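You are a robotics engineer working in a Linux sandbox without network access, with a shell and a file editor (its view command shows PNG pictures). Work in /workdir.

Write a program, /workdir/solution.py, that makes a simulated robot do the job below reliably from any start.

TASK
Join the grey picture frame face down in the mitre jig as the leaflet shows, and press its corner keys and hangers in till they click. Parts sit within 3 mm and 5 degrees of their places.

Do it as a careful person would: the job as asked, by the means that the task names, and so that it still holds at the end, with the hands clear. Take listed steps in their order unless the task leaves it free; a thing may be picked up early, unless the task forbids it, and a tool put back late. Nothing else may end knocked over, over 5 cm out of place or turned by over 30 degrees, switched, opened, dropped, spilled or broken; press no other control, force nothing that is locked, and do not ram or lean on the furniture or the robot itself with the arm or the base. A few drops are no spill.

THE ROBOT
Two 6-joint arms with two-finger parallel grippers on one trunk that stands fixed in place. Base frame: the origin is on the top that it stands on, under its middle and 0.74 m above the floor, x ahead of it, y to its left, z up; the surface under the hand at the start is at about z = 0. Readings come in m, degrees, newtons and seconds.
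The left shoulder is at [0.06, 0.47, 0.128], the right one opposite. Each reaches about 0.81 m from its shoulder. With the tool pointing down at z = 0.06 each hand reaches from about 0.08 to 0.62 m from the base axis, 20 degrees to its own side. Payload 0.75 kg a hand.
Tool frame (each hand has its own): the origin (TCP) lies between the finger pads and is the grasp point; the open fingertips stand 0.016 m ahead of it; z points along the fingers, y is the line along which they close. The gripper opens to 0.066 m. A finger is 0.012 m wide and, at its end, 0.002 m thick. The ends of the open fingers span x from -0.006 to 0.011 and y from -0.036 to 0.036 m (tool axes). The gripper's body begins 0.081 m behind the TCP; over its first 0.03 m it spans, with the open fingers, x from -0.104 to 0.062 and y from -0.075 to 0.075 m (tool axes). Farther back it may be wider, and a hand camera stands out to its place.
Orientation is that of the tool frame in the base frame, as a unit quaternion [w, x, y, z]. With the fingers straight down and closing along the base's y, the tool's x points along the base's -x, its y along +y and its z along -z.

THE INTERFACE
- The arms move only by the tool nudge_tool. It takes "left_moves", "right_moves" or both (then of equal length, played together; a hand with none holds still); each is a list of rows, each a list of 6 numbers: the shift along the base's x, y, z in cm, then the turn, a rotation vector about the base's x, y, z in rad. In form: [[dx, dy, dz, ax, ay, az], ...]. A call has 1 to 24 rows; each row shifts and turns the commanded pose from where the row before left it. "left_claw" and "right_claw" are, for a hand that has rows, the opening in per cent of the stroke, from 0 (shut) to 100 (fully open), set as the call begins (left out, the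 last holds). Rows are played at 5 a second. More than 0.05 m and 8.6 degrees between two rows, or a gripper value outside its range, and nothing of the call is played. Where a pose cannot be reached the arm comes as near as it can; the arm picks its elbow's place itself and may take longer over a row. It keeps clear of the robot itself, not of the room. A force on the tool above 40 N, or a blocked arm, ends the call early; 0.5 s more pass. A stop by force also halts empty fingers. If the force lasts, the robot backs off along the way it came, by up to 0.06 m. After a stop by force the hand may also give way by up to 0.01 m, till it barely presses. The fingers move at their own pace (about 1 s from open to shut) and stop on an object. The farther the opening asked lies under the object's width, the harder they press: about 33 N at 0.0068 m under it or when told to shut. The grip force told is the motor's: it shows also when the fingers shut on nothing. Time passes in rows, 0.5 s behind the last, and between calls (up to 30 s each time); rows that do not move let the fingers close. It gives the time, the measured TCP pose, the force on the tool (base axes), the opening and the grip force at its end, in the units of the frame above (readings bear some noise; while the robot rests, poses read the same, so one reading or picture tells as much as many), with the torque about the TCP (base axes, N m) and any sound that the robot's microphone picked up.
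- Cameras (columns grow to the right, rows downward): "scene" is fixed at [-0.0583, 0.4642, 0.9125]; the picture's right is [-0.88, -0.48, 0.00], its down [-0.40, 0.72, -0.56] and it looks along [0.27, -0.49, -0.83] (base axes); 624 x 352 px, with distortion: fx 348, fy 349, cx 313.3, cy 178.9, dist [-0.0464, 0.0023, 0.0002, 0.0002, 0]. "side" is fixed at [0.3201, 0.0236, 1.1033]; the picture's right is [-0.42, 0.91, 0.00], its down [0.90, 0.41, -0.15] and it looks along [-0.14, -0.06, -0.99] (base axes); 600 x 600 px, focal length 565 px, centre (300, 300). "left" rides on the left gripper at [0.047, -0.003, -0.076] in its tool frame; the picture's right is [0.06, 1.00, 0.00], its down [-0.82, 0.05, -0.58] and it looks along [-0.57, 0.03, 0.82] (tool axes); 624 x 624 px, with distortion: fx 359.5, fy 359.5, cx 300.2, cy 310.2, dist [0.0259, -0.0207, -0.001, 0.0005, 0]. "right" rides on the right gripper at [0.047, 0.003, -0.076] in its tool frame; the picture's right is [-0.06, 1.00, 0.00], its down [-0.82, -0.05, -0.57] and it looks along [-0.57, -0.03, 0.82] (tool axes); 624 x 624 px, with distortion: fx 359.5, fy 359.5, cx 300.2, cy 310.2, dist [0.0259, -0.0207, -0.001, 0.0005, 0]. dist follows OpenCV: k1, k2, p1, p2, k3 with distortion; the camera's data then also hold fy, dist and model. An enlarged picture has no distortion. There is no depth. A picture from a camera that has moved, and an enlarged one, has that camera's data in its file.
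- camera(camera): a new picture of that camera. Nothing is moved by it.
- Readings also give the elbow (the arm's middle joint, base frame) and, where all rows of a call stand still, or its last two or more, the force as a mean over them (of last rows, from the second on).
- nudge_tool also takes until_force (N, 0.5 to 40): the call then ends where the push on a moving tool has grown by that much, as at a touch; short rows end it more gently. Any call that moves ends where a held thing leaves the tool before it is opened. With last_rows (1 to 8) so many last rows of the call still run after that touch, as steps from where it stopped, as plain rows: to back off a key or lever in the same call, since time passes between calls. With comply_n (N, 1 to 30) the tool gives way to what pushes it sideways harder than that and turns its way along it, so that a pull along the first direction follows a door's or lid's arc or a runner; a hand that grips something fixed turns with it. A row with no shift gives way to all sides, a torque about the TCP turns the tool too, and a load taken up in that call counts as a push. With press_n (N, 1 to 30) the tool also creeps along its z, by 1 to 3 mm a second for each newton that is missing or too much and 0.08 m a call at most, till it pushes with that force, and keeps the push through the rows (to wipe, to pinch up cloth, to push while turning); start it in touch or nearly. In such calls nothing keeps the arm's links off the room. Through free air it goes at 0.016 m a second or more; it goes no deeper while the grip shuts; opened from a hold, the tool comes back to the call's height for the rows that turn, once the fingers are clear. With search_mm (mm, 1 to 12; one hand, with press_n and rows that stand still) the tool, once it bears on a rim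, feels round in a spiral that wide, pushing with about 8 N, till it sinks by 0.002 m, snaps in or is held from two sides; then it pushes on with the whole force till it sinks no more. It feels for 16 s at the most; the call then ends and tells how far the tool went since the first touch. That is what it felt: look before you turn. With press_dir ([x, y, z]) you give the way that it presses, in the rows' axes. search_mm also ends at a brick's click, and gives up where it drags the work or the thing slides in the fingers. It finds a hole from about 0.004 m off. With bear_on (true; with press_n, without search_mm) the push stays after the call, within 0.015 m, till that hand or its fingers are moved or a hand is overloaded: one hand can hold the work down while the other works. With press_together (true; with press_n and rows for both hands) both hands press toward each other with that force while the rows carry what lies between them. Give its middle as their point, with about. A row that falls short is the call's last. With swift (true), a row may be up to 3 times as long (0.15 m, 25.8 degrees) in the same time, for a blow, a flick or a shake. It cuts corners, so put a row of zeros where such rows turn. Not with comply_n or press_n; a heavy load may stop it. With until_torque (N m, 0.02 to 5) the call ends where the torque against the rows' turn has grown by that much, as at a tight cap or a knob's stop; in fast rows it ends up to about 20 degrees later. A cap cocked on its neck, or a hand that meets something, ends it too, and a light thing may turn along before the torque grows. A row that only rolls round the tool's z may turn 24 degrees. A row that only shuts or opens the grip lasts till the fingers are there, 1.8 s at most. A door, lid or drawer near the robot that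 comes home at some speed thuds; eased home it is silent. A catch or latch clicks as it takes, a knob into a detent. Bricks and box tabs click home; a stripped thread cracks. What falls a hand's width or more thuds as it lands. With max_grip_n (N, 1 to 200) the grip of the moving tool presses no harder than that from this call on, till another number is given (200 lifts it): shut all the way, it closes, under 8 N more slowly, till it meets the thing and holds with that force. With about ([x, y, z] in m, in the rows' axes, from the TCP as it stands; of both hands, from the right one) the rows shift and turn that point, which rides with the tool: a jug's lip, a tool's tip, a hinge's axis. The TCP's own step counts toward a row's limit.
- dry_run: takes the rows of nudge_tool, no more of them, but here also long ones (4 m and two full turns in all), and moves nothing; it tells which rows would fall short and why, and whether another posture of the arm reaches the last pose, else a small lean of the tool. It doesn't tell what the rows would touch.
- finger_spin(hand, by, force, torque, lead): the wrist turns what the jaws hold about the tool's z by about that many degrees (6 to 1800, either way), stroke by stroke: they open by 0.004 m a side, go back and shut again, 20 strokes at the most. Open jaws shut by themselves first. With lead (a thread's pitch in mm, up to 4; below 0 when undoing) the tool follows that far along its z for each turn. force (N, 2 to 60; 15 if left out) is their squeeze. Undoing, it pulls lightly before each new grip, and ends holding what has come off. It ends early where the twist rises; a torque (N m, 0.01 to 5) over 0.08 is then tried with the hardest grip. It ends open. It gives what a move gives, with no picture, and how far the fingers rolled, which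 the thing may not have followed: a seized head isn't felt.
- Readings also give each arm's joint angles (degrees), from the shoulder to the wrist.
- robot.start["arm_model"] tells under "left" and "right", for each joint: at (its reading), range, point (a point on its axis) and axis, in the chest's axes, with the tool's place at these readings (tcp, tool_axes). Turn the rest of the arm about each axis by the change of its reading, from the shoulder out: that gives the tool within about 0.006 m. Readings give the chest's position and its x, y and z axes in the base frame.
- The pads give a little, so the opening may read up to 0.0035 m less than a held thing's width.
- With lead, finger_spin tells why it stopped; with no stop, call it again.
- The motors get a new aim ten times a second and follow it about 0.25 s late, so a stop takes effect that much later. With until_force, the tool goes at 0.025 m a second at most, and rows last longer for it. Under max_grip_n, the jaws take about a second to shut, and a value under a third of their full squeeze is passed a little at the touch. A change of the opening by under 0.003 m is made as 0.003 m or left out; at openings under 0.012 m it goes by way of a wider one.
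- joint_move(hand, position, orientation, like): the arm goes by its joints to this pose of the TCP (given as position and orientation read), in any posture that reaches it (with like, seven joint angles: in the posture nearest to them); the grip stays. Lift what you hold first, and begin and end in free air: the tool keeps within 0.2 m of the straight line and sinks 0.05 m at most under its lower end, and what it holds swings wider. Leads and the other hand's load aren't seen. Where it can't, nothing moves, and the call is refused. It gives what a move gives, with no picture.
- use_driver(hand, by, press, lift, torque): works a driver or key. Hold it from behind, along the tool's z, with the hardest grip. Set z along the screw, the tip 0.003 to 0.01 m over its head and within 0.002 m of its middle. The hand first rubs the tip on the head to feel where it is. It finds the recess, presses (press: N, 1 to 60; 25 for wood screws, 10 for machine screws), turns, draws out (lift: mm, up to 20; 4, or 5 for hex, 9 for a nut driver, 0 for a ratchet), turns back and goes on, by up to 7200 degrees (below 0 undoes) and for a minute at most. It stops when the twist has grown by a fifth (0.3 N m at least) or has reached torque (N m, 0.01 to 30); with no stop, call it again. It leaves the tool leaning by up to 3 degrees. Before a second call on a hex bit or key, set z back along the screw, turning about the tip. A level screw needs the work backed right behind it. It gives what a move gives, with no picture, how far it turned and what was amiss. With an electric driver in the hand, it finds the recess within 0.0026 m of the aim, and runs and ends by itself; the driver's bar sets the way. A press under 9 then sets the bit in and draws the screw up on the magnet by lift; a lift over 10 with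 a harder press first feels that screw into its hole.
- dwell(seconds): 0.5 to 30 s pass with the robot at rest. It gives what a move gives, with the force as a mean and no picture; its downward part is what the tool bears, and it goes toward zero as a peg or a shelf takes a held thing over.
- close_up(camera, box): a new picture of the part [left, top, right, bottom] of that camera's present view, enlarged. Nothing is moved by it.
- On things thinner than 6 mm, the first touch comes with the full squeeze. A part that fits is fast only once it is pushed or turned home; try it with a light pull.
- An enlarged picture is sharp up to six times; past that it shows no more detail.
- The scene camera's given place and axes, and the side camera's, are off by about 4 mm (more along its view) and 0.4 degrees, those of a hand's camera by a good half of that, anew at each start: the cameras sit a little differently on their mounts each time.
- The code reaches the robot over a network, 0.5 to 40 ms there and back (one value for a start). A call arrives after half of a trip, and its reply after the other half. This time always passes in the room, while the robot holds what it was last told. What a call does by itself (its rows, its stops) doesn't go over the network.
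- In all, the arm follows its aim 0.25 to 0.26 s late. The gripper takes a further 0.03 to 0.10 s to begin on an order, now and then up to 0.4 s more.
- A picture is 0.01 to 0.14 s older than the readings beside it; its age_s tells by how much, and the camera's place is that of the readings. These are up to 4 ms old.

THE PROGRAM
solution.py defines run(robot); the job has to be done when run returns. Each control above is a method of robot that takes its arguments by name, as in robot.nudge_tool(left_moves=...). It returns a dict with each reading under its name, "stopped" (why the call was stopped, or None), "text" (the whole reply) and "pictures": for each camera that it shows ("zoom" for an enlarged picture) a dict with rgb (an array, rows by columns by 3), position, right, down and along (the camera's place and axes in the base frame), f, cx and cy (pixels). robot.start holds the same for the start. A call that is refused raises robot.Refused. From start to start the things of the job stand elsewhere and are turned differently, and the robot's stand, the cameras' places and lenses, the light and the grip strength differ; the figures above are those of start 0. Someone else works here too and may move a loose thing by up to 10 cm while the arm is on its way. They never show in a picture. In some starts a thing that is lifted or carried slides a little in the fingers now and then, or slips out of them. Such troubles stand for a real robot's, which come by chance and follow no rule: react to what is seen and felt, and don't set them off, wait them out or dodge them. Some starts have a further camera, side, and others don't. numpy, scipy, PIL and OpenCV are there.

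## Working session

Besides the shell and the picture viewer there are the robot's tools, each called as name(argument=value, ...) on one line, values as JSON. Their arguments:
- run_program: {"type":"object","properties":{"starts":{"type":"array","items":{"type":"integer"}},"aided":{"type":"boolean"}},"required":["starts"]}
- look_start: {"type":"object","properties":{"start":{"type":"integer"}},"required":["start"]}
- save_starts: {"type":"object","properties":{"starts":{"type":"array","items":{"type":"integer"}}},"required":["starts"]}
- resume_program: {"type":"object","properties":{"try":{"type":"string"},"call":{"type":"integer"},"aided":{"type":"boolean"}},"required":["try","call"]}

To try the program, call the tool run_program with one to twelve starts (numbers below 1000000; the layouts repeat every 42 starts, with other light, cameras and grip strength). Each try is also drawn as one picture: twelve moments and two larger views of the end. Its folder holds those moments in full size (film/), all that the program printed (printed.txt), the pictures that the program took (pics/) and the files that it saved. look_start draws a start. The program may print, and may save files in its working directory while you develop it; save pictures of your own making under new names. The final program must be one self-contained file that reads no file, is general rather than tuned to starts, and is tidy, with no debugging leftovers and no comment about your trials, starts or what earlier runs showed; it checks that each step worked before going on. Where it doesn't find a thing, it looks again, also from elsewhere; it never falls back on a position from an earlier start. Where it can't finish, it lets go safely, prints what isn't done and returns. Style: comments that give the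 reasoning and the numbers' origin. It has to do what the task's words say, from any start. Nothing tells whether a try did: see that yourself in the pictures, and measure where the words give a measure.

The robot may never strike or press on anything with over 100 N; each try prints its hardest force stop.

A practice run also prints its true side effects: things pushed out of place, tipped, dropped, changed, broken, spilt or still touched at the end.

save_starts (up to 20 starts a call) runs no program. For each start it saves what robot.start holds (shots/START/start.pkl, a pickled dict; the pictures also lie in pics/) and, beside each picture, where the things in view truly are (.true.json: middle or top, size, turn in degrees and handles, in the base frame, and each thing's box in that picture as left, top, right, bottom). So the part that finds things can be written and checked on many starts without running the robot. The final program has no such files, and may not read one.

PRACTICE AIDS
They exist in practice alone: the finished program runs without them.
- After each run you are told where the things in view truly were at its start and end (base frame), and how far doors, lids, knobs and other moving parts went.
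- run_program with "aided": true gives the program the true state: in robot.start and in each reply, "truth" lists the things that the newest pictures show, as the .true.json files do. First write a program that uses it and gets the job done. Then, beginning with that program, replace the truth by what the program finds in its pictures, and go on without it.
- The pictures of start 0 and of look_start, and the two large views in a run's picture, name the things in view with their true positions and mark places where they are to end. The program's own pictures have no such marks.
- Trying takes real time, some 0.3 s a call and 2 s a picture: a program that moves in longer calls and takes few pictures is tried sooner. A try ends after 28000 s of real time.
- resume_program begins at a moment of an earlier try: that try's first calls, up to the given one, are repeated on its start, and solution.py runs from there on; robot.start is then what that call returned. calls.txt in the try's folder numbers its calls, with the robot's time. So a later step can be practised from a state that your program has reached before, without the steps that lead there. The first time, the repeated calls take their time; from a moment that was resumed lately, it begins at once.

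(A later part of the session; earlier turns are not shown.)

```bash
cd /workdir; ls; wc -l solution.py src/*; cat src/80_job.py
```

```text
build.py
dev
pics
runs
shots
solution.py
src
src_022
src_025
src_028
src_030
src_032
src_035
src_037
src_044
src_old
start0
  2057 solution.py
   104 src/10_geometry.py
   104 src/20_shapes.py
    84 src/25_models.py
   201 src/30_vision.py
    68 src/40_chain.py
    90 src/45_calibration.py
    49 src/47_relief.py
   260 src/50_arm.py
   118 src/55_search.py
   367 src/60_bench.py
   144 src/70_planning.py
   502 src/80_job.py
  4148 total


# ----------------------------------------------------------------------------- the job

class Seat:
    """Where a part belongs: its poses in the jig's frame (two if it fits either way round)."""

    def __init__(self, name, kind, shape, places, pins=()):
        self.name, self.kind, self.shape, self.places = name, kind, shape, places
        self.pins = np.reshape(pins, (-1, 3)) * MM
        self.part = None


# Tolerances for settling a frame: along its x, y, z in mm, and about them in degrees.
ROUGH, FINE, GUIDED = np.array([(1.5, 1.5, 3, 1.5, 1.5, 1.2), (0.6, 0.6, 1.8, 1, 1, 0.8), (1.5, 1.5, 1.5, 2, 2, 1.5)])


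class Job:
    """The leaflet's steps, and the moves that they are made of."""

    # Points to look at, for the left arm; the right arm takes their mirror images.
    SURVEY = (0.29, 0), (0.36, 0.17), (0.22, 0.25), (0.33, 0.38)
    PATIENCE = 160  # looks without progress before giving up; a part takes about ten

    def __init__(self, robot):
        self.bench = Bench(robot)
        self.parked = set()  # the arms that stand aside
        self.cameras = []  # the camera poses that have been searched from
        self.failed = []  # the hand poses at which a pick has failed
        # The leaflet's steps in their order: four mouldings, then the keys, then the hangers.
        corners = ("near right", -1, -1), ("far right", 1, -1), ("far left", 1, 1), ("near left", -1, 1)
        self.steps = [
            *([Seat(name, LENGTHS, shape, [place])] for name, shape, place in MOULDINGS),
            [Seat(name + " corner key", KEYS, KEY, [placed(86 * a, 116 * b, 34, 90 * k)], KEY_PINS)
             for k, (name, a, b) in enumerate(corners)],
            [Seat(name + " hanger", HANGERS, HANGER, [placed(x, y, 34, yaw + turn) for turn in (0, 180)], HANGER_PINS)
             for name, x, y, yaw in (("far", 79, 0, 90), ("left", 0, 109, 0))]]

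    # ------------------------------------------------------------------------- looking around

    def park(self, arm):
        if arm not in self.parked:
            arm.travel(pose((0.27, 0.5 * np.sign(arm.chain.shoulder[1]), 0.2), DOWN), self.bench.relief())
            self.parked.add(arm)

    def go(self, arm, hand, opening=None):
        """Travels with one arm, once the other is out of the way."""
        for other in self.bench.arms:
            if other is not arm:
                self.park(other)
        self.parked.discard(arm)
        arm.travel(hand, self.bench.relief(), opening)

    def face(self, point, distance=0.34, arms=None, side=Z):
        """Brings the better placed arm to where it sees the point, from a side not tried lately."""
        relief = self.bench.relief()
        (hand, cost), arm = min(((arm.viewpoint(point, distance, relief, self.cameras[-8:], side), arm)
                                 for arm in arms or self.bench.arms), key=lambda way: way[0][1])
        if not np.isfinite(cost):
            raise Trouble("no camera can be brought over that place")
        self.go(arm, hand, STROKE)
        self.cameras.append(arm.camera())
        return arm

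    def survey(self):
        """Finds the jig, the boards, the leaflet and the parts, and measures the arms against them."""
        bench, views = self.bench, []
        for arm in bench.arms:
            pictures, own = [], []
            for x, y in self.SURVEY:
                self.face(np.array([x, y * np.sign(arm.chain.shoulder[1]), 0]), arms=[arm])
                pictures.append(bench.picture(arm))
                own.append(arm.view(pictures[-1]))
            arm.table = table_tones(own)
            arm.find_fingers(pictures)
            for view in own:
                view.table = arm.table
                bench.calibrate(view)
                bench.find_landmarks(view)
            views += own
        # The first corrections were large, so the pictures are gone through again from nearer the truth.
        bench.calibration.forget()
        for view in views:
            bench.calibrate(view)
        bench.find_leaflet(views)
        for view in views:
            bench.track(view)
            debug(bench, view)  #DBG
        for x, y in itertools.product((0.3, 0.22), (0.05, -0.25, 0.3, -0.1, -0.4, 0.45)):
            if len(bench.landmarks) < 3:
                bench.look(self.face(np.array([x, y, 0]), 0.4))
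        if not bench.jig:
            raise Trouble("the jig can't be found")

    def loose(self, shape):
        return [part for part in self.bench.parts if part.shape is shape and part.anchor is None]

    def examine(self, kind, point):
        """Looks at a place from above. A moulding that has fallen on its edge shows its holes only to one side."""
        bench, distance = self.bench, 0.32 if kind is LENGTHS else 0.27
        view = bench.look(self.face(point, distance))
        unsure = [hint for hint in bench.hints if hint.kind is kind is LENGTHS and kind in bench.fallen
                  and hint.seen_in(view) and hint.promise > 1.1 and norm(hint.middle - point) < 0.12]
        if unsure:
            hint = max(unsure, key=lambda hint: hint.promise)
            across = np.cross(unit(hint.T[:3, 0] * [1, 1, 0]), Z)
            for way in 0.9, -0.9:
                if hint in bench.hints:
                    bench.look(self.face(hint.middle, distance, side=unit(Z + way * across)))

    def find(self, kind, shape):
        """The loose parts of a shape. It first follows up what was glimpsed, so that the neighbours are
        known too, and searches the whole table if there is none."""
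        bench, visited = self.bench, []
        sweep = list(itertools.product((0.2, 0.38), np.arange(-0.45, 0.46, 0.15), [0]))
        while len(visited) < (4 if self.loose(shape) else 24):
            known = [part for part in bench.parts if part.kind is kind]
            hints = [hint for hint in bench.hints if hint.kind is kind and len(known) < kind.number
                     and hint.promise > 0.9 * bool(self.loose(shape))
                     and min(norm(hint.middle - arm.chain.shoulder) for arm in bench.arms) < 0.62
                     and not any(part.lies_at(hint.middle) for part in known)
                     and sum(norm(hint.middle - point) < 0.05 for point in visited) < 2]
            if hints:
                point = max(reversed(hints), key=lambda hint: hint.promise).middle
                bench.hints = [hint for hint in bench.hints
                               if hint.kind is not kind or norm(hint.middle - point) > 0.03]
            elif self.loose(shape) or not sweep:
                break
            else:  # the place least seen of late; mouldings are laid out on the left, fittings on the right
                bench.fallen.add(kind)
                sweep.sort(key=lambda p: min(norm((p - camera[:3, 3])[:2]) for camera in self.cameras[-14:])
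                           + 0.2 * p[1] * (1 if kind is LENGTHS else -1))
                point = np.array(sweep.pop())
            say('  hunt', kind.name, point / MM, len(hints))  #DBG
            visited.append(point)
            self.examine(kind, point)
        if not self.loose(shape):
            raise Trouble(f"no {kind.name} that is needed can be found")
        return self.loose(shape)

    # ------------------------------------------------------------------------- where the parts belong

    def goal(self, seat, near):
        """The seat's pose that is nearest to near; a fitting's is set by the holes as they were last seen."""
        T = min((self.bench.jig.T @ place for place in seat.places), key=lambda T: angle(inv(T) @ near))
        holes = [apply(part.T, part.shape.holes) for part in self.bench.parts]
        if len(seat.pins) and holes:
            pins, holes = apply(T, seat.pins), np.vstack(holes)
            if len(holes):
                holes = holes[norm(holes - pins[:, None]).argmin(1)]
                if norm(holes - pins).max() < 4 * MM:
                    turn = np.cross(unit(pins[1] - pins[0]), unit(holes[1] - holes[0]))[2]
                    T = pose(holes.mean(0), about(Z, turn)) @ pose(-pins.mean(0)) @ T
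        return T

    def offset(self, seat, T):
        """How far (mm) a part at T is to the side of its seat and above it, and how far (degrees) turned."""
        goal = self.goal(seat, T)
        away = (apply(T, seat.shape.middle) - apply(goal, seat.shape.middle)) / MM
        return norm(away[:2]), away[2], angle(inv(goal) @ T) / DEG

    def sits(self, seat, T):
        """Whether a moulding lies in its place, or a fitting has both pins at least started in their holes."""
        aside, above, turn = self.offset(seat, T)
        if seat.kind is LENGTHS:
            return aside < 3 and abs(above) < 3 and turn < 4
        # On top of the moulding it would stand 8.7 mm high; a key that is started may still lean.
        return aside < (5 if above < 3.5 else 3) and above < (7 if seat.kind is KEYS else 5.5) and turn < 16

    def occupant(self, seat):
        return seat.part if seat.part in self.bench.parts and seat.part.anchor is not None else None

    def anchor(self, part):
        """Notes whether a part that has just been seen from close by sits in one of the seats."""
        part.anchor = None
        for seat in itertools.chain(*self.steps):
            if seat.shape is part.shape and self.sits(seat, part.T):
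                seat.part, part.anchor = part, inv(self.bench.jig.T) @ part.T
                if seat.kind is LENGTHS:
                    part.anchor = seat.places[0]
        return part.anchor is not None

    def unfinished(self):
        """The seats that are still open, step by step."""
        steps = [[seat for seat in step if not (self.occupant(seat) and (seat.part.home or seat.kind is LENGTHS))]
                 for step in self.steps]
        return [step for step in steps if step]

    # ------------------------------------------------------------------------- handling

    def watch(self, arm, part):
        """Looks, and makes sure that the part is where the hand is going."""
        view = self.bench.look(arm)
        if not part.seen_in(view):
            if part in self.bench.parts:
                self.bench.forget(part)
            raise Trouble(f"the {part.kind.name} is not where it was")

    def pick(self, part, route):
        """Takes a part, looking at it from 40 and from 18 mm, since it may have been moved meanwhile.

        Gives the arm that holds it, or None if it turns out to sit in its place already."""
        bench, chosen = self.bench, None
        for _ in range(3):
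            cost, choice = route.start(part, self.failed, chosen)
            say('  pick', part.kind.name, part.middle / MM, 'cost %.1f' % cost, *choice)  #DBG
            if not np.isfinite(cost):
                bench.forget(part)
                raise Trouble(f"no hand can take the {part.kind.name} as it lies")
            if choice == chosen:
                break
            chosen = choice
            arm, grasp, width = bench.arms[choice[0]], route.grasps[choice[1]], route.widths[choice[1]]
            opening, up = width + (WIDE, NARROW)[choice[2]], outlet(part.T @ grasp) * MM
            self.failed.append(part.T @ grasp)  # till it has worked
            self.go(arm, shifted(part.T @ grasp, 40 * up), opening)
            self.watch(arm, part)
            self.failed.pop()
            if self.anchor(part):
                return None
        self.failed.append(part.T @ grasp)
        arm.settle(HAND, shifted(part.T @ grasp, 18 * up), ROUGH)
        self.watch(arm, part)
        way = difference(shifted(part.T @ grasp, 18 * up), arm.hand())
        if norm(way[:3]) > 12 * MM or norm(way[3:]) > 15 * DEG:
            raise Trouble(f"the {part.kind.name} does not lie as it seemed")
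        # The hand keeps the lean for which there is known to be room.
        error = arm.settle(HAND, part.T @ grasp @ pose(rotation=about(Y, -way[4])), ROUGH * [1, 0.7, 0.4, 1, 1, 1], 4)
        if norm(error[:3]) > 3:
            raise Trouble(f"the fingers don't get down beside the {part.kind.name}")
        arm.grip(0)
        say('  gripped %.1f' % (arm.opening / MM))  #DBG
        # The pads give, so the opening may read 3.5 mm under the width.
        if not -4.5 * MM < arm.opening - width < 2 * MM:
            arm.grip(opening)
            raise Trouble(f"the fingers did not close on the {part.kind.name}")
        self.failed.pop()
        bench.parts.remove(part)
        arm.width, part.setbacks, part.rescued = arm.opening, 0, choice[1] >= len(GRASPS[part.kind])
        # The jaws centre the part and square it up; otherwise it stays as it lay.
        part.T, arm.load = inv(grasp @ motion(difference(arm.hand(), part.T @ grasp) * [1, 0, 1, 0, 1, 0])), part
        self.draw_out(arm)
        return arm

    def draw_out(self, arm):
        """Lifts the part clear. A key's pin that sticks in one of the board's four narrow holes would lift the
        board along; twisting takes up the friction, so that the board's own weight draws it off."""
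        start = arm.hand()
        pins = apply(start @ arm.load.T, KEY_PINS * MM) if arm.load.kind is KEYS else []
        stuck = [(board, pin) for board in self.bench.landmarks if board.shape is FITTINGS_BOARD for pin in pins
                 if norm((apply(board.T, board.shape.holes[-4:]) - pin) * [1, 1, 0.5]).min() < 4 * MM]
        for _ in range(3):
            if stuck:
                say('  twist')  #DBG
                arm.twist(stuck[0][1], 12 * MM)
            arm.lift(25 * MM)
            self.check(arm)
            # The board has stayed down if it still fits where it was.
            if not stuck or stuck[0][0].fit.score > 0.5 or stuck[0][0].fit.count < 50:
                return
            arm.settle(HAND, start, ROUGH, 2)
        self.release(arm)
        raise Trouble("a corner key sticks in the board")

    def check(self, arm):
        """Looks at the part in the fingers."""
        if arm.opening < arm.width - 3 * MM:
            raise Trouble(f"the {arm.load.kind.name} has slipped")
        self.bench.look(arm)

    def release(self, arm):
        """Lets go of the part, and backs off to where the camera sees it."""
        part, arm.load = arm.load, None
        part.T = arm.hand() @ part.T
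        part.cov = level_doubt(part.shape, part.T, (2, 2) if part.kind is LENGTHS else (3, 12))
        self.bench.parts.append(part)
        arm.grip(arm.width + NARROW + 3 * MM)
        arm.lift(35 * MM, outlet(arm.hand()))
        return part

    def inspect(self, arm, part):
        """Looks at a part that has just been let go of."""
        self.watch(arm, part)
        self.anchor(part)
        say('  released', part.anchor is not None, part.middle / MM)  #DBG

    def confirm(self, arm, seat, part, firm=False):
        """Looks at a fitting that has been pushed. After a click it has only to be seen there; one that
        had clicked unnoticed stays silent, but then it lies flat after the full force."""
        part.anchor, part.cov = None, level_doubt(part.shape, part.T, (2, 5))
        view = self.bench.look(arm)
        goal = self.goal(seat, part.T)
        home = Thing(part.kind, part.shape, goal)
        home.anchor = inv(self.bench.jig.T) @ goal
        others, self.bench.parts = self.bench.parts, [p for p in self.bench.parts if p.kind is not part.kind
                                                      or norm(p.middle - home.middle) > p.shape.radius]
        home.fit = self.bench.measure(view, home, level_doubt(home.shape, goal, ((1.2, 1.2, 0.6), 1)))
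        above = self.offset(seat, view.pose @ home.fit.T)[1]
        say('  confirm', seat.name, arm.clicked, firm, '%.2f/%.2f' % (home.fit.score, home.fit.match), np.array(self.offset(seat, view.pose @ home.fit.T)), part.seen_in(view), np.array(self.offset(seat, part.T)), '%.2f' % part.fit.score)  #DBG
        upside_down = part.kind is KEYS and wrong_way_up(view, home.fit.T, [])
        flat = home.fit.score > 0.6 and above < 1 and not upside_down
        if (home.fit.score > 0.35) if arm.clicked else (firm and flat):
            home.home, seat.part = True, home
            self.bench.parts.append(home)
            return
        self.bench.parts = others
        if not part.seen_in(view) or not self.anchor(part):
            if part in others and not part.seen_in(view):
                self.bench.forget(part)
            raise Trouble(f"the {seat.name} is not in its holes")

    def lower(self, arm, T, height, tolerance, tries=8, learn=0.5):
        """Settles the part's middle at so many mm over where it is at T."""
        middle = pose(arm.load.shape.middle, T[:3, :3].T @ about(Z, np.arctan2(T[1, 0], T[0, 0])))
        return arm.settle(arm.load.T @ middle, shifted(T @ middle, height * MM * Z), tolerance, tries, learn)

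    def put_down(self, arm, T):
        """Puts the part down at T, to be taken anew."""
        self.lower(arm, T, 10, 2 * ROUGH)
        if norm(self.lower(arm, T, -0.5, GUIDED, 2, 0)[:3]) > 8:
            self.bench.taken.append(apply(T, arm.load.shape.middle))
            raise Trouble(f"the {arm.load.kind.name} does not get down to where it is to lie")
        if arm.load.kind is not LENGTHS or not 0.5 < T[2, 2] < 0.9:
            self.inspect(arm, self.release(arm))
            return
        # Laid over, a moulding is barely past its balance, so the upper finger pushes it on before it is let go.
        arm.grip(arm.width + 5 * MM)
        across = arm.hand()[:3, 1]
        arm.lift(10 * MM, unit(-across * np.sign(across[2]) * [1, 1, 0.3]))
        self.bench.forget(self.release(arm))

    def lay(self, arm, seat, T):
        """Lays a moulding in the jig. A short one comes down a little outside of its place, so that it
        passes the mitres of the long ones; the stops' chamfers then lead it in."""
        outward = -T[:3, 1] * MM * (seat.shape.radius < 0.1)
        self.lower(arm, shifted(T, 2.5 * outward), 23, ROUGH * 0.7)
        self.check(arm)
        self.lower(arm, shifted(T, 2.5 * outward), 16, ROUGH * 0.6, 4)
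        self.lower(arm, T, 8, GUIDED, 1, 0)
        self.lower(arm, T, -1.5, GUIDED, 2, 0)
        self.check(arm)
        say('  laid', np.array(self.offset(seat, arm.hand() @ arm.load.T)))  #DBG
        # Under 8 mm it is past the chamfers, and slides down by itself once it is let go.
        aside, above, turn = self.offset(seat, arm.hand() @ arm.load.T)
        if aside > 3 or above > 7 or turn > 5:
            raise Trouble(f"the {seat.name} does not go down in the jig")
        self.inspect(arm, self.release(arm))

    def insert(self, arm, seat, T):
        """Brings a fitting's pins over their holes by eye, and feels them in. One that is started but
        hasn't clicked is left for the fingertips: lifting it would draw the mouldings up."""
        for across in 0, 1, -1:
            T = self.goal(seat, T)
            self.lower(arm, T, 12, FINE * 1.5)
            self.check(arm)
            T = self.goal(seat, T) @ placed(0, across * (seat.kind is HANGERS), 0)
            self.lower(arm, T, 10.5, FINE, 5)
            arm.clicked = False
            if seat.kind is KEYS:
                self.lower(arm, T, 6, GUIDED, 1, 0)
            # The spiral would only roll a hanger in the fingers, so its pins have to go in by aim.
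            if seat.kind is KEYS or self.lower(arm, T, 3, GUIDED * 0.8, 2, 0)[2] > -2 or across < 0:
                arm.seek()
            self.check(arm)
            say('  inserted', np.array(self.offset(seat, arm.hand() @ arm.load.T)))  #DBG
            if arm.clicked or self.sits(seat, arm.hand() @ arm.load.T):
                self.confirm(arm, seat, self.release(arm))
                return
            arm.lift(8 * MM)
            self.check(arm)
        raise Trouble(f"the {seat.name} does not find its holes")

    def press(self, seat):
        """Presses home a fitting that is started in its holes, with a fingertip over each pin."""
        bench, part = self.bench, self.occupant(seat)
        (opening, *_), presses = map(np.array, zip(*PRESSES[seat.kind]))
        cost = effort(bench, bench.relief(but=part), self.goal(seat, part.T) @ presses, opening)
        side, index = np.unravel_index(cost.argmin(), cost.shape)
        arm = bench.arms[side]
        say('  press', seat.name, arm.side, index, '%.1f' % cost.min())  #DBG
        self.go(arm, shifted(self.goal(seat, part.T) @ presses[index], 30 * MM * Z), opening)
        bench.look(arm)
        above = max(self.offset(seat, part.T)[1], 3)
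        arm.settle(HAND, shifted(self.goal(seat, part.T) @ presses[index], (above + 2) * MM * Z), ROUGH * 0.6)
        firm = arm.press()
        arm.lift(30 * MM)
        self.confirm(arm, seat, part, firm)
        if not seat.part.home:
            raise Trouble(f"the {seat.name} did not click")

    def advance(self, seats):
        """Takes a step one move further: makes sure of a part that was missed in its seat, presses a fitting
        that is started, or moves a part on."""
        bench = self.bench
        arm = next((arm for arm in bench.arms if arm.load), None)
        missed = next((part for part in bench.parts if part.missed), None)
        started = [seat for seat in seats if self.occupant(seat)]
        if arm or not (missed or started):
            self.move(arm, [seat for seat in seats if seat not in started], seats[0].kind, seats[0].shape)
        elif missed:
            bench.look(self.face(missed.middle, 0.26))
            say('  recheck', missed.kind.name, missed.missed)  #DBG
            if missed.missed:
                bench.forget(missed)
        else:
            self.press(started[0])

    def move(self, arm, seats, kind, shape):
        """Brings the part that arm holds, or else the handiest one, to one of the seats or a stage nearer."""
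        bench = self.bench
        if arm and arm.load.shape is not shape:
            kind, shape, seats = arm.load.kind, arm.load.shape, []
        parts = [] if arm else self.find(kind, shape)
        goals = [(seat, bench.jig.T @ place) for seat in seats for place in seat.places]
        places = [T for _, T in goals]
        route = Route(bench, kind, shape, places, bool(arm) and arm.load.rescued)
        if not arm:
            # The usual ways cost up to 15 or so, even with two new grasps in between.
            if min(route.start(part, self.failed)[0] for part in parts) > 17:
                route = Route(bench, kind, shape, places, rescue=True)
            arm = self.pick(min(parts, key=lambda part: route.start(part, self.failed)[0]), route)
            if not arm:
                return
            route.relief = bench.relief()
        index, T = route.end(arm)
        say('  to', 'rest' if index is None else goals[index][0].name, T[:3, 3] / MM, rotvec(T) / DEG, 'hand z', (T @ inv(arm.load.T))[:3, 2], 'x %.1f' % (T @ inv(arm.load.T))[2, 0])  #DBG
        self.go(arm, shifted(T, (32 if kind is LENGTHS else 24) * MM * Z) @ inv(arm.load.T))
        self.check(arm)
        if index is None:
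            self.put_down(arm, T)
        elif kind is LENGTHS:
            self.lay(arm, *goals[index])
        else:
            self.insert(arm, *goals[index])

    def recover(self):
        """Notes what has slipped in the fingers, and gets the hands up into free air."""
        for arm in self.bench.arms:
            if part := arm.load:
                part.setbacks += 1
                if arm.opening < arm.width - 3 * MM:
                    # It is gone, or hangs some 8 mm lower by a narrower place and has to be taken anew.
                    self.bench.fallen.add(part.kind)
                    arm.width, part.setbacks, part.T = arm.opening, 2, shifted(part.T, 8 * MM * Z)
                if arm.opening < 2 * MM:
                    part.T, arm.load = arm.hand() @ part.T, None
                    part.T[2, 3] = 20 * MM
                    self.bench.hint(part)
            if arm.hand()[2, 3] < 55 * MM:
                arm.lift(25 * MM)

    def attempt(self, action, *arguments):
        """Tells whether the action went through."""
        try:
            action(*arguments)
            return True
        except (Trouble, self.bench.robot.Refused) as trouble:
            print("Setback:", trouble)
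            say('TROUBLE', trouble)  #DBG
            return False

    def work(self):
        """Goes on for as long as the number of open seats falls every so often."""
        for _ in range(3):
            if self.attempt(self.survey):
                break
            self.attempt(self.recover)
        else:
            return
        fewest, limit = np.inf, np.inf
        while (steps := self.unfinished()) and self.bench.looks <= limit:
            left = sum(1 if self.occupant(seat) else 2 for step in steps for seat in step)
            if left < fewest:
                fewest, limit = left, self.bench.looks + self.PATIENCE
            stage(self)  #DBG
            if not self.attempt(self.advance, steps[0]):
                limit -= 4  # a move may fail without a single look
                self.attempt(self.recover)

    def set_aside(self, arm):
        route = Route(self.bench, arm.load.kind, arm.load.shape, [], arm.load.rescued)
        T = route.end(arm)[1]
        self.go(arm, shifted(T, 32 * MM * Z) @ inv(arm.load.T))
        self.put_down(arm, T)

    def finish(self):
        """Lets go of what is still held, takes the hands clear, and tells what isn't done."""
        for arm in self.bench.arms:
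            if arm.load:
                self.attempt(self.set_aside, arm)
        for arm in self.bench.arms:
            if not self.attempt(self.park, arm):
                self.attempt(self.recover)
                self.attempt(self.park, arm)
        left = [seat.name for step in self.unfinished() for seat in step]
        print("Not done: " + ", ".join(left) if left else "The frame is joined; all keys and hangers are in.")


def run(robot):
    job = Job(robot)
    job.work()
    job.finish()
```

```bash
cd /workdir; cat src/50_arm.py
```

```text
# ----------------------------------------------------------------------------- moving an arm

# The hand pointing straight down, with its camera towards the robot.
DOWN = np.diag([-1.0, 1.0, -1.0])
HAND = np.eye(4)


def outlet(hand):
    """The steepest way up that runs along the jaws' faces, so that they clear what lies between them."""
    return unit(Z - hand[2, 1] * hand[:3, 1])


class Arm:
    """One arm. Friction leaves each joint a dead band, which every move takes up beforehand."""

    # How far the shoulder, the elbow and two wrist joints hang under their aims for each m of leverage,
    # fitted to where long moves end.
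    DROOP = np.array([2.9, 1.0, 4.0, 4.0]) * DEG
    SUBSETS = np.array(list(itertools.product((1, 0), repeat=6))[:-1])

    def __init__(self, robot, side, calibration):
        self.robot, self.side, self.calibration = robot, side, calibration
        self.chain = calibration.chains[side]
        self.tips = inv(MOUNTS[side]) @ TIP  # the hand's frame in the camera's
        self.slack = np.zeros(6)  # how far each joint's aim lies beyond where it stands
        self.load, self.width = None, 0  # the part in the fingers, and the opening at which they met it
        self.table = None  # the table top's tones in this arm's camera
        self.clicked = self.short = False  # whether a click was heard, and whether a row fell short
        self.blocked = []  # postures that the robot could not take without meeting itself
        self.read(robot.start)

    def read(self, reply):
        """The joint angles are worked out from the tool's pose, which is given more finely than they are."""
        w, *axis = reply[self.side + "_orientation"]
        tool = pose(reply[self.side + "_position"], Rotation.from_quat([*axis, w]).as_matrix())
        self.q = self.chain.joints(tool, least_bend=2 * DEG)
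        if abs(abs(reply[self.side + "_joint angles"][3]) - self.q[2] / DEG) > 4: say('  ELBOW', reply[self.side + "_joint angles"], self.q / DEG)  #DBG
        self.opening = reply[self.side + "_opening"]
        self.force = np.array(reply[self.side + "_contact_force"])

    def camera(self, q=None):
        return self.calibration.camera(self.side, self.q if q is None else q)

    def hand(self, q=None):
        return self.camera(q) @ self.tips

    def joints(self, hand):
        return self.calibration.joints(self.side, hand @ inv(self.tips))

    def view(self, picture):
        """The picture as a view from where the arm now stands, with the fingers blanked out."""
        view = View(picture)
        view.arm, view.q, view.pose, view.table = self, self.q, self.camera(), self.table
        view.valid[view.silhouette([solid * MM for solid in fingers(self.opening)], self.tips, 5)] = 0
        return view

    def find_fingers(self, pictures):
        """Measures where the open fingers stand in front of the camera.

        Taking each pixel's brightest over several pictures leaves them dark on a light ground."""
        view = View(dict(pictures[0], rgb=np.max([picture["rgb"] for picture in pictures], axis=0)))
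        wedges = Shape(fingers(self.opening)[::2], 1)
        view.valid *= view.silhouette([wedges.points[wedges.points[:, 2] > -32 * MM]], self.tips, 15)
        dark = np.clip((self.table[0] - 0.5 - view.tones[..., 0]) * 2, 0, 1)
        fit = fit_edges(view, wedges, self.tips, spread(3, 0.3, inv(self.tips)), mask=cv2.GaussianBlur(dark, (0, 0), 1))
        say('    fingers', self.side, '%.2f' % fit.score, difference(fit.T, self.tips) / np.r_[[MM] * 3, [DEG] * 3])  #DBG
        self.tips = fit.T

    def jacobian(self, local):
        """The change of the frame local (given in the hand's frame) for a turn of each joint."""
        now = self.hand() @ local
        return np.array([difference(T @ local, now) for T in self.hand(self.q + 1e-5 * np.eye(6))]).T / 1e-5

    def band(self, q):
        """Half of each joint's dead band, measured by small moves; the shoulder's grows with its load."""
        return np.array([0.19, 0.55 + 1.3 * self.chain.leverage(q)[0], 0.3, 0.14, 0.2, 0.16]) * DEG

    def strain(self, q):
        return self.chain.strain(q) + sum(8 * np.exp(-(norm(q - other) / (25 * DEG)) ** 2) for other in self.blocked)

    def play(self, aims, opening=None):
        """Plays the joint aims as rows, then two still rows, in which the joints creep to rest."""
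        rows, aims = [], np.array(aims)
        poses = self.chain.forward(aims - self.chain.leverage(aims) * self.DROOP @ np.eye(6)[1:5])
        for A, B in zip(poses, poses[1:]):
            row = np.r_[100 * (B - A)[:3, 3], rotvec(B[:3, :3] @ A[:3, :3].T)]
            count = 1 + int(max(norm(row[:3]) / 4.5, norm(row[3:]) / (8 * DEG)))
            rows += [(row / count).tolist()] * count
        rows += [[0.0] * 6] * 2
        claw = {} if opening is None else {self.side + "_claw": float(np.clip(100 * opening / STROKE, 0, 100))}
        for first in range(0, len(rows), 24):
            stopped = self.nudge(rows[first:first + 24], **claw)
            if stopped:
                raise Trouble(f"the {self.side} arm was {stopped}")

    def nudge(self, rows, **options):
        reply = self.robot.nudge_tool(**{self.side + "_moves": rows}, **options)
        self.read(reply)
        self.clicked |= any(sound in str(reply.get("heard")) for sound in ("snap", "click"))
        self.short |= "out of reach" in reply["text"]
        hear(reply)  #DBG
        if reply["stopped"]:
            self.slack = np.zeros(6)
        return reply["stopped"]

    def drive(self, path, opening=None, learn=0.5):
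        """Takes the joints along a path, each with the lead that gets it over its dead band.

        The share learn of the miss is put down to a shift of the bands, which is given; the rest is chance."""
        start, band = self.q, self.band(path[-1])
        aims, lead = [start + self.slack], np.clip(self.slack, -band, band)
        for last, goal in zip([start, *path], path):
            lead = np.where(abs(goal - last) > 0.01 * DEG, np.sign(goal - last) * band, lead)
            aims.append(goal + lead)
        self.short = False
        self.play(aims, opening)
        # Where a row falls short, the aim stays behind with the hand.
        shift = max(learn, self.short) * (path[-1] - self.q)
        self.slack = aims[-1] - self.q - shift
        if self.short: say('  SHORT', (self.hand(path[-1]) - self.hand())[:3, 3] / MM, self.q / DEG)  #DBG
        if self.short and norm((self.hand(path[-1]) - self.hand())[:3, 3]) > 7 * MM:
            self.blocked.append(path[-1])
            raise Trouble(f"the {self.side} arm can't reach that pose")
        return shift

    def grip(self, opening):
        """Sets the jaws, and waits till they have come to rest."""
        start = self.q
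        self.play([start], opening)
        for _ in range(4):
            before = self.opening
            self.play([start])
            if abs(self.opening - before) < 0.2 * MM:
                break
        self.slack = self.slack + start - self.q

    def settle(self, local, goal, tolerance, tries=8, learn=0.5):
        """Brings the frame local (in the hand's frame) to goal, within six tolerances (mm, degrees).

        Each aim is some 0.4 mm and 0.1 degrees off by chance, which a joint left in its dead band doesn't
        follow, so each step uses the joints that promise the least error. If the aim runs 8 mm (10 N)
        ahead of the hand, something is in the way and the push is taken back. Gives the error left."""
        scale, pushed = np.r_[[MM] * 3, [DEG] * 3], np.zeros(6)
        for attempt in range(tries + 1):
            error = difference(goal, self.hand() @ local) / scale
            J = self.jacobian(local) / scale[:, None]
            say('      settle', attempt, error, '%.1f' % norm(J[:3] @ pushed), self.force)  #DBG
            if norm(J[:3] @ pushed) > 8:
                self.slack = self.slack + pushed
                self.drive([self.q], learn=0)
                break
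            if (abs(error) < tolerance).all() or attempt == tries:
                break
            chance = np.c_[np.linalg.inv(self.jacobian(HAND)) * scale * np.repeat([0.4, 0.1], 3),
                           0.12 * np.diag(self.band(self.q))]
            J, wanted = J / np.c_[tolerance] * self.SUBSETS[:, None], error / tolerance
            steps = np.linalg.pinv(J) @ wanted * self.SUBSETS
            cost = norm((J @ steps[..., None])[..., 0] - wanted) ** 2 + ((J @ chance) ** 2).sum((1, 2))
            step = steps[cost.argmin()] if norm(error[:3]) < 12 else self.joints(goal @ inv(local)) - self.q
            pushed += self.drive([self.q + step], learn=learn)
        return error

    def lift(self, height, way=Z):
        steps = np.linspace(0, height, 2 + int(height / (10 * MM)))[1:]
        self.drive(self.chain.within(self.joints(shifted(self.hand(), np.outer(steps, way)))))

    def twist(self, point, rise):
        """Turns to and fro nine times about the upright through point, rising as it goes."""
        turns = np.radians(np.tile([10, 20, 30, 20, 10, 0, -10, -20, -30, -20, -10, 0], 9))
        way = pose(point + np.outer(np.linspace(0, rise, len(turns)), Z), about(Z, turns)) @ pose(-point) @ self.hand()
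        self.drive(self.chain.within(self.joints(way)))

    def seek(self):
        """Feels in a 4 mm spiral for the holes under the part that is held, then pushes it in with 22 N,
        which with the joints' friction stays short of the stop at 40 N."""
        start = self.hand()  #DBG
        self.nudge([[0.0] * 6] * 4, press_n=22, search_mm=4, press_dir=[0, 0, -1])
        self.slack = np.zeros(6)
        say('  seek', (self.hand() - start)[:3, 3] / MM, self.force, self.clicked)  #DBG

    def press(self):
        """Pushes straight down till it has clicked and lies firm, or with 35 N: a push fit takes up to 25 N
        and the joints' friction the rest. The soft arm adds 1 to 3 N for each mm that its aim goes lower.

        Tells whether the full force was reached."""
        self.clicked, start = False, self.hand()
        self.drive([self.joints(shifted(start, -3 * MM * Z))], learn=0)
        aim = self.q + self.slack
        down = self.joints(shifted(self.hand(), -3 * MM * Z)) - self.joints(self.hand())
        try:
            for _ in range(20):
                if self.force[2] >= (20 if self.clicked else 35) or (start - self.hand())[2, 3] > 16 * MM:
                    break
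                self.play([aim, aim + down])
                aim = aim + down
                say('      press', (self.hand() - start)[:3, 3] / MM, self.force, self.clicked)  #DBG
        except Trouble:  # the robot's own stop at 40 N has ended the push
            return True
        firm = self.force[2] >= 35
        self.play([aim, self.q])
        self.slack = np.zeros(6)
        return firm

    def points(self, opening):
        """Points all over the hand and what it holds."""
        held = [apply(self.load.T, self.load.shape.corners), apply(self.load.T, self.load.shape.points[::4])] \
            if self.load else []
        return np.vstack([*hand_points(opening), *held])

    def crowding(self, points):
        """A cost for each set of the hand's points near the camera pole or the arm's own turret. The robot
        stops them some 15 mm from the one's axis and 85 mm from the other's."""
        turret = (points - self.chain.shoulder) * [1, 1, 0] + np.maximum(points - self.chain.shoulder, 0) * Z
        room = np.minimum(norm(points[..., :2]) - 15 * MM, norm(turret) - 85 * MM).min(-1)
        return np.clip(8 - room / (2.5 * MM), 0, 20)

    def travel(self, goal, relief, opening=None):
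        """Straight up, over the relief with 20 mm to spare, and straight down to the hand pose goal."""
        end = self.joints(goal)
        way = self.hand(np.linspace(self.q, end, 30))
        length = norm(np.diff(way[:, :3, 3], axis=0)).sum()
        turn = sum(angle(inv(A) @ B) for A, B in zip(way, way[1:]))
        way = self.hand(np.linspace(self.q, end, 2 + int(max(length / (30 * MM), turn / (6.5 * DEG)))))
        points = np.vstack([self.points(self.opening), *hand_points(opening or self.opening)])
        heights, raised = way[:, 2, 3], way
        for _ in range(3):  # the joints' limits bend a raised path, which may then have to go higher still
            heights = heights - np.minimum(relief.clearance(raised, points, 20) - 20 * MM, 0)
            heights = np.minimum(np.maximum.accumulate(heights), np.maximum.accumulate(heights[::-1])[::-1])
            path = self.chain.within(self.joints(shifted(way, np.outer(heights - way[:, 2, 3], Z))))
            raised = self.hand(path)
        rise, fall = heights[0] - way[0, 2, 3], heights[-1] - way[-1, 2, 3]
        if rise > MM:
            self.lift(rise)
        self.drive(path[1:], opening, 0.8)
        if fall > MM:
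            steps = np.linspace(fall, 0, 2 + int(fall / (15 * MM)))[1:]
            self.drive(self.chain.within(self.joints(shifted(goal, np.outer(steps, Z)))))

    def viewpoint(self, point, distance, relief, avoid, side):
        """A hand pose that shows point between the open fingers, from as near the direction side as is easy.

        It keeps away from the camera poses in avoid. Gives its cost too."""
        outward = unit((point - self.chain.shoulder) * [1, 1, 0])
        R = (about(np.cross(outward, Z), np.radians([0, 15, 30, 45]))[:, None, None]
             @ about(Z, np.radians(np.arange(0, 360, 20)))[:, None]
             @ about(Y, np.radians([-10, 5, 20])) @ DOWN).reshape(-1, 3, 3)
        sight = unit(self.tips[:3, 3] - 0.01 * Y)
        hands = pose(point - R @ apply(inv(self.tips), sight * distance), R)
        q = self.joints(hands)
        slant = np.arccos(np.minimum(-R @ self.tips[:3, :3].T @ sight @ side, 1))
        cost = self.strain(q) + (slant / (25 * DEG)) ** 2 + 0.15 * norm(q - self.q) + 0.1 * q[:, 5] ** 2
        points = self.points(STROKE)
        cost += np.where(relief.clearance(hands, points, 20) < 20 * MM, np.inf, self.crowding(apply(hands, points)))
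        for camera in avoid:
            other = camera @ self.tips
            apart = norm((hands - other)[:, :3, 3]) / 0.1 + norm((hands - other)[:, :3, 1])
            cost += 2 * np.exp(-apart ** 2)
        return hands[np.argmin(cost)], cost.min()
```

```bash
cd /workdir; cat src/70_planning.py; cat build.py; cat dev/ed.py; head -30 solution.py
```

```text
# ----------------------------------------------------------------------------- choosing grasps

def holds(width, places, leans):
    """Hand poses at places whose y is the line of closing: leaning about that line, either way round.

    Each comes with the width (mm) between the jaws."""
    return [(width * MM, place @ pose(rotation=about(Y, lean * DEG) @ about(Z, turn) @ DOWN))
            for place in places for lean in leans for turn in (0, np.pi)]


def rolled(degrees):
    return pose(rotation=about(X, degrees * DEG))


# A moulding is taken low enough to catch the lip of its rebate, a key across either arm, and a
# hanger by its ends: one that lies on its side comes upright as the hand leans the other way.
KEY_ARMS = placed(28, 7, 3.5), placed(7, 28, 3.5, 90)
GRASPS = {LENGTHS: holds(28, [placed(x, 0, -13) for x in (0, -20, 20, -50, 50)], range(-30, 31, 15)),
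          KEYS: holds(14, KEY_ARMS, range(-30, 31, 15)),
          HANGERS: holds(42, [placed(0, 0, 4.6, 90)], range(0, 360, 5))}
# For a part that has fallen badly: spare grasps, and more ways of putting it down in between.
# A moulding on its edge is taken by its faces and laid 45 degrees over, as far as the hand clears the table.
# A key on its back is taken from an arm's free end and stood on its edge.
# A hanger with no room at an end is taken across a foot, or from its top to a pin's tip, and moved into the open.
RESCUES = {LENGTHS: (holds(20, [placed(x, y, -10) @ rolled(roll)
                                for x in (0, -20, 20) for y, roll in ((-3, 90), (1, -90))], (-15, 0, 15)),
                     about(X, np.radians([45, -45, 90, -90]))),
           KEYS: (holds(14, KEY_ARMS, range(45, 211, 10)), (about(X, 90 * DEG), about(Y, -90 * DEG))),
           HANGERS: (holds(9.6, [placed(x, 0, 4.6) for x in (16, -16)], (-30, 0, 30, 150, 165, 180, 195, 210))
                     + holds(16.9, [placed(x, 2 * side, -0.15) @ rolled(90 * side)
                                    for x in (16, -16) for side in (1, -1)], range(-30, 31, 15)),
                     [about(X, np.pi)])}
# A fitting is pressed with a fingertip over each pin.
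PRESSES = {KEYS: holds(33.5, [placed(19.5, 19.5, 9, 45)], range(-20, 21, 10)),
           HANGERS: holds(30.5, [placed(0, 0, 8.3, 90)], range(-20, 21, 10))}
# How much wider than the part the jaws open: by choice, and where there is little room.
WIDE, NARROW = 16 * MM, 8 * MM


def effort(bench, relief, hands, opening, strict=True):
    """For each arm and hand pose, a cost for leaning, for a strained posture and for little room.

    Plans are made within strict limits, so that they still work out if the grip is a little off."""
    slant = np.arccos(np.clip(-hands[:, 2, 2], -1, 1))
    cost = np.full((len(bench.arms), len(hands)), np.inf)
    upright = slant < (56 if strict else 70) * DEG
    cost[:, upright] = [2 * arm.strain(arm.joints(hands[upright])) for arm in bench.arms]
    cost += (slant / (35 * DEG)) ** 2
    tips, rest = hand_points(opening)
    possible = np.flatnonzero(np.isfinite(cost).any(0))
    for index in np.array_split(possible, 1 + len(possible) // 2000):
        # A fingertip that may brush something is a poor choice, but sometimes the only one.
        for margin, penalty in (6, 0.6), (2, 3), (0, 12):
            cost[:, index] += penalty * np.clip(-relief.clearance(hands[index], tips, margin) / (2 * MM), 0, 1)
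        # The things beside the leaflet aren't measured, but they are under 25 mm high.
        points = apply(hands[index], rest)
        below = np.maximum(relief.under(points, 8), 25 * MM * (points[..., 0] > bench.back))
        room = (points[..., 2] - below).min(-1)
        cost[:, index] += [arm.crowding(points[:, ::2]) for arm in bench.arms]
        cost[:, index] += np.where(room > (4 if strict else 0) * MM, (8 * MM / np.maximum(room, 3 * MM)) ** 2, np.inf)
    return cost


def resting_places(bench, relief, shape, attitudes):
    """Level, free places round the jig where a part can be put down to be taken anew."""
    spots = apply(bench.jig.T, np.multiply(box(range(-160, 81, 40), range(-340, 341, 40), [0]), MM))
    for place in bench.taken:
        spots = spots[norm((spots - place)[:, :2]) > 50 * MM]
    for R, yaw in itertools.product(attitudes, range(0, 360, 30)):
        corners = (shape.corners - shape.middle) @ R.T
        x, y = (np.linspace(-half, half, 2 + int(half / (4 * MM))) for half in abs(corners).max(0)[:2] + 10 * MM)
        heights = relief.under(spots[:, None] + np.array(box(x, y, [0])) @ about(Z, yaw * DEG).T, 4)
        level = np.ptp(heights, axis=1) < 0.5 * MM
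        R = about(Z, yaw * DEG) @ R
        yield from pose(spots[level] + np.outer(heights[level, 0] - corners[:, 2].min(), Z) - R @ shape.middle, R)


class Route:
    """The easiest way for a part to one of the goals: directly, or put down in between for another
    grasp or for the other arm."""

    RELAY = 4  # the cost of one more pick and place

    def __init__(self, bench, kind, shape, goals, rescue=False):
        spare, rests = RESCUES[kind] if rescue else ([], [])
        self.widths, self.grasps = map(np.array, zip(*GRASPS[kind], *spare))
        self.bench, self.relief, self.goals = bench, bench.relief(), len(goals)
        rests = [*(about(X, np.radians([90, -90])) if kind is HANGERS else kind.attitudes[:1]), *rests]
        self.places = np.array([*goals, *resting_places(bench, self.relief, shape, rests)])
        table = self.efforts(self.relief, self.places, NARROW)
        # The pins of a hanger are best seen from the side, with the camera leaning down.
        table[:, :len(goals)] += (kind is HANGERS) * np.interp(self.grasps[:, 2, 0], (-0.3, 0, 0.2), (0, 1, 3.5))
        table[:, :len(goals), len(GRASPS[kind]):] = np.inf
        table[:, len(goals):] += norm(self.places[len(goals):, :2, 3] - bench.jig.T[:2, 3])[:, None] / 0.4
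        # A long part held off its middle swings.
        swing = (kind is LENGTHS) * (self.grasps[:, 0, 3] / (35 * MM)) ** 2
        # The cost that is left from each place on, and from each arm and grasp on.
        self.left = np.where(np.arange(len(self.places)) < len(goals), 0, np.inf)
        for _ in range(5):
            self.onward = (table + self.left[:, None]).min(1) + swing
            self.left = np.minimum(self.left, (table + self.onward[:, None]).min((0, 2)) + self.RELAY)

    def efforts(self, relief, places, room):
        """The effort for each arm, place of the part and grasp, with the jaws wider than the part by room."""
        table = np.zeros((len(self.bench.arms), len(places), len(self.grasps)))
        for width in np.unique(self.widths):
            hands = places[:, None] @ self.grasps[self.widths == width]
            cost = effort(self.bench, relief, hands.reshape(-1, 4, 4), width + room)
            table[..., self.widths == width] = cost.reshape(-1, *hands.shape[:2])
        return table

    def start(self, part, failed, chosen=None):
        """The cost of the whole way, and the numbers of the arm, the grasp and the opening to begin with.

        It shuns hand poses that have failed, and stays with what was chosen unless that is clearly worse."""
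        relief = self.bench.relief(but=part)
        # A part that seems sunk in the table has been measured too low.
        T = shifted(part.T, Z * np.clip(-relief.clearance(part.T, part.body, -4), 0, 3 * MM))
        cost = np.stack([self.efforts(relief, T[None], room)[:, 0] + np.minimum(self.onward, 60) + extra
                         for room, extra in ((WIDE, 0), (NARROW, 1.2))], -1)
        for hand in failed:
            apart = norm((T @ self.grasps - hand)[:, :3].swapaxes(1, 2))
            cost += 5 * np.exp(-(apart[:, 3] / 0.015) ** 2 - (apart[:, 0] / 0.4) ** 2)[:, None]
        if chosen:
            cost[chosen] -= 1
        return cost.min(), np.unravel_index(cost.argmin(), cost.shape)

    def end(self, arm):
        """Where the part goes, held as it now is: the goal's number (or None) and the pose.

        If it can't be put down in any of the planned ways, it is put down as it hangs from an upright hand."""
        bench, side, load = self.bench, self.bench.arms.index(arm), arm.load
        hanging = np.array(list(resting_places(bench, self.relief, load.shape, [DOWN @ load.T[:3, :3]])))
        places = np.array([*self.places, *hanging])
        cost = effort(bench, self.relief, places @ inv(load.T), arm.width + NARROW, strict=False)[side]
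        cost += np.r_[np.minimum(self.left, 30), np.full(len(hanging), 40)]
        cost += norm(places[:, :2, 3] - bench.jig.T[:2, 3]) / 0.4
        # In case of doubt it gets on with the job; but a part that keeps failing may be held other than it seems.
        cost[:self.goals] += -3 if load.setbacks < 2 and not load.rescued else np.inf
        if not np.isfinite(cost.min()):
            raise Trouble(f"there is no place for the {load.kind.name} as it is held")
        return cost.argmin() if cost.argmin() < self.goals else None, places[cost.argmin()]
import sys,glob,re
src=''.join(open(f).read() for f in sorted(glob.glob('/workdir/src/*.py')))
if len(sys.argv)>1:
    src+='\n\n'+open('/workdir/dev/head.py').read()+open('/workdir/dev/'+sys.argv[1]+'.py').read()
else:
    src=''.join(l for l in src.splitlines(True) if not l.rstrip().endswith('#DBG'))
compile(src,'solution.py','exec'); open('/workdir/solution.py','w').write(src); print(len(src.splitlines()),'lines')
def sub(f,a,b,cnt=1):
    s=open('/workdir/src/'+f).read(); assert s.count(a)>=1,(f,a); assert cnt==0 or s.count(a)==cnt,(f,a,s.count(a)); open('/workdir/src/'+f,'w').write(s.replace(a,b))
def between(f,a,b,new):
    s=open('/workdir/src/'+f).read(); i=s.index(a); j=s.index(b,i) if b else len(s); open('/workdir/src/'+f,'w').write(s[:i]+new+s[j:])
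"""Joins the picture frame in the mitre jig and presses in its four corner keys and two hangers.

The arms truly lie millimetres and degrees from their readings, while a pin has under a millimetre of play.
So everything is measured in the hands' cameras, by fitting models of the things to the pictures' edges: the
jig and the two boards correct the arms, and a held part is seen in the same picture as the place it goes to.

The job is a loop. It takes the leaflet's first open step one move further (pick and place, or press), checks
the move by eye, by the jaws' opening and by the click, and after any setback goes on from what it then sees.
"""

import itertools

import cv2
import numpy as np
from scipy.linalg import block_diag
from scipy.spatial import ConvexHull
from scipy.spatial.transform import Rotation

MM = 1e-3
DEG = np.pi / 180
X, Y, Z = np.eye(3)


class Trouble(Exception):
    """A step did not work; the job looks again and takes it up from what it finds."""


# ----------------------------------------------------------------------------- rigid motions
# A pose is a 4 x 4 matrix. A small change of it is (shift, rotation vector) in its own frame.
```

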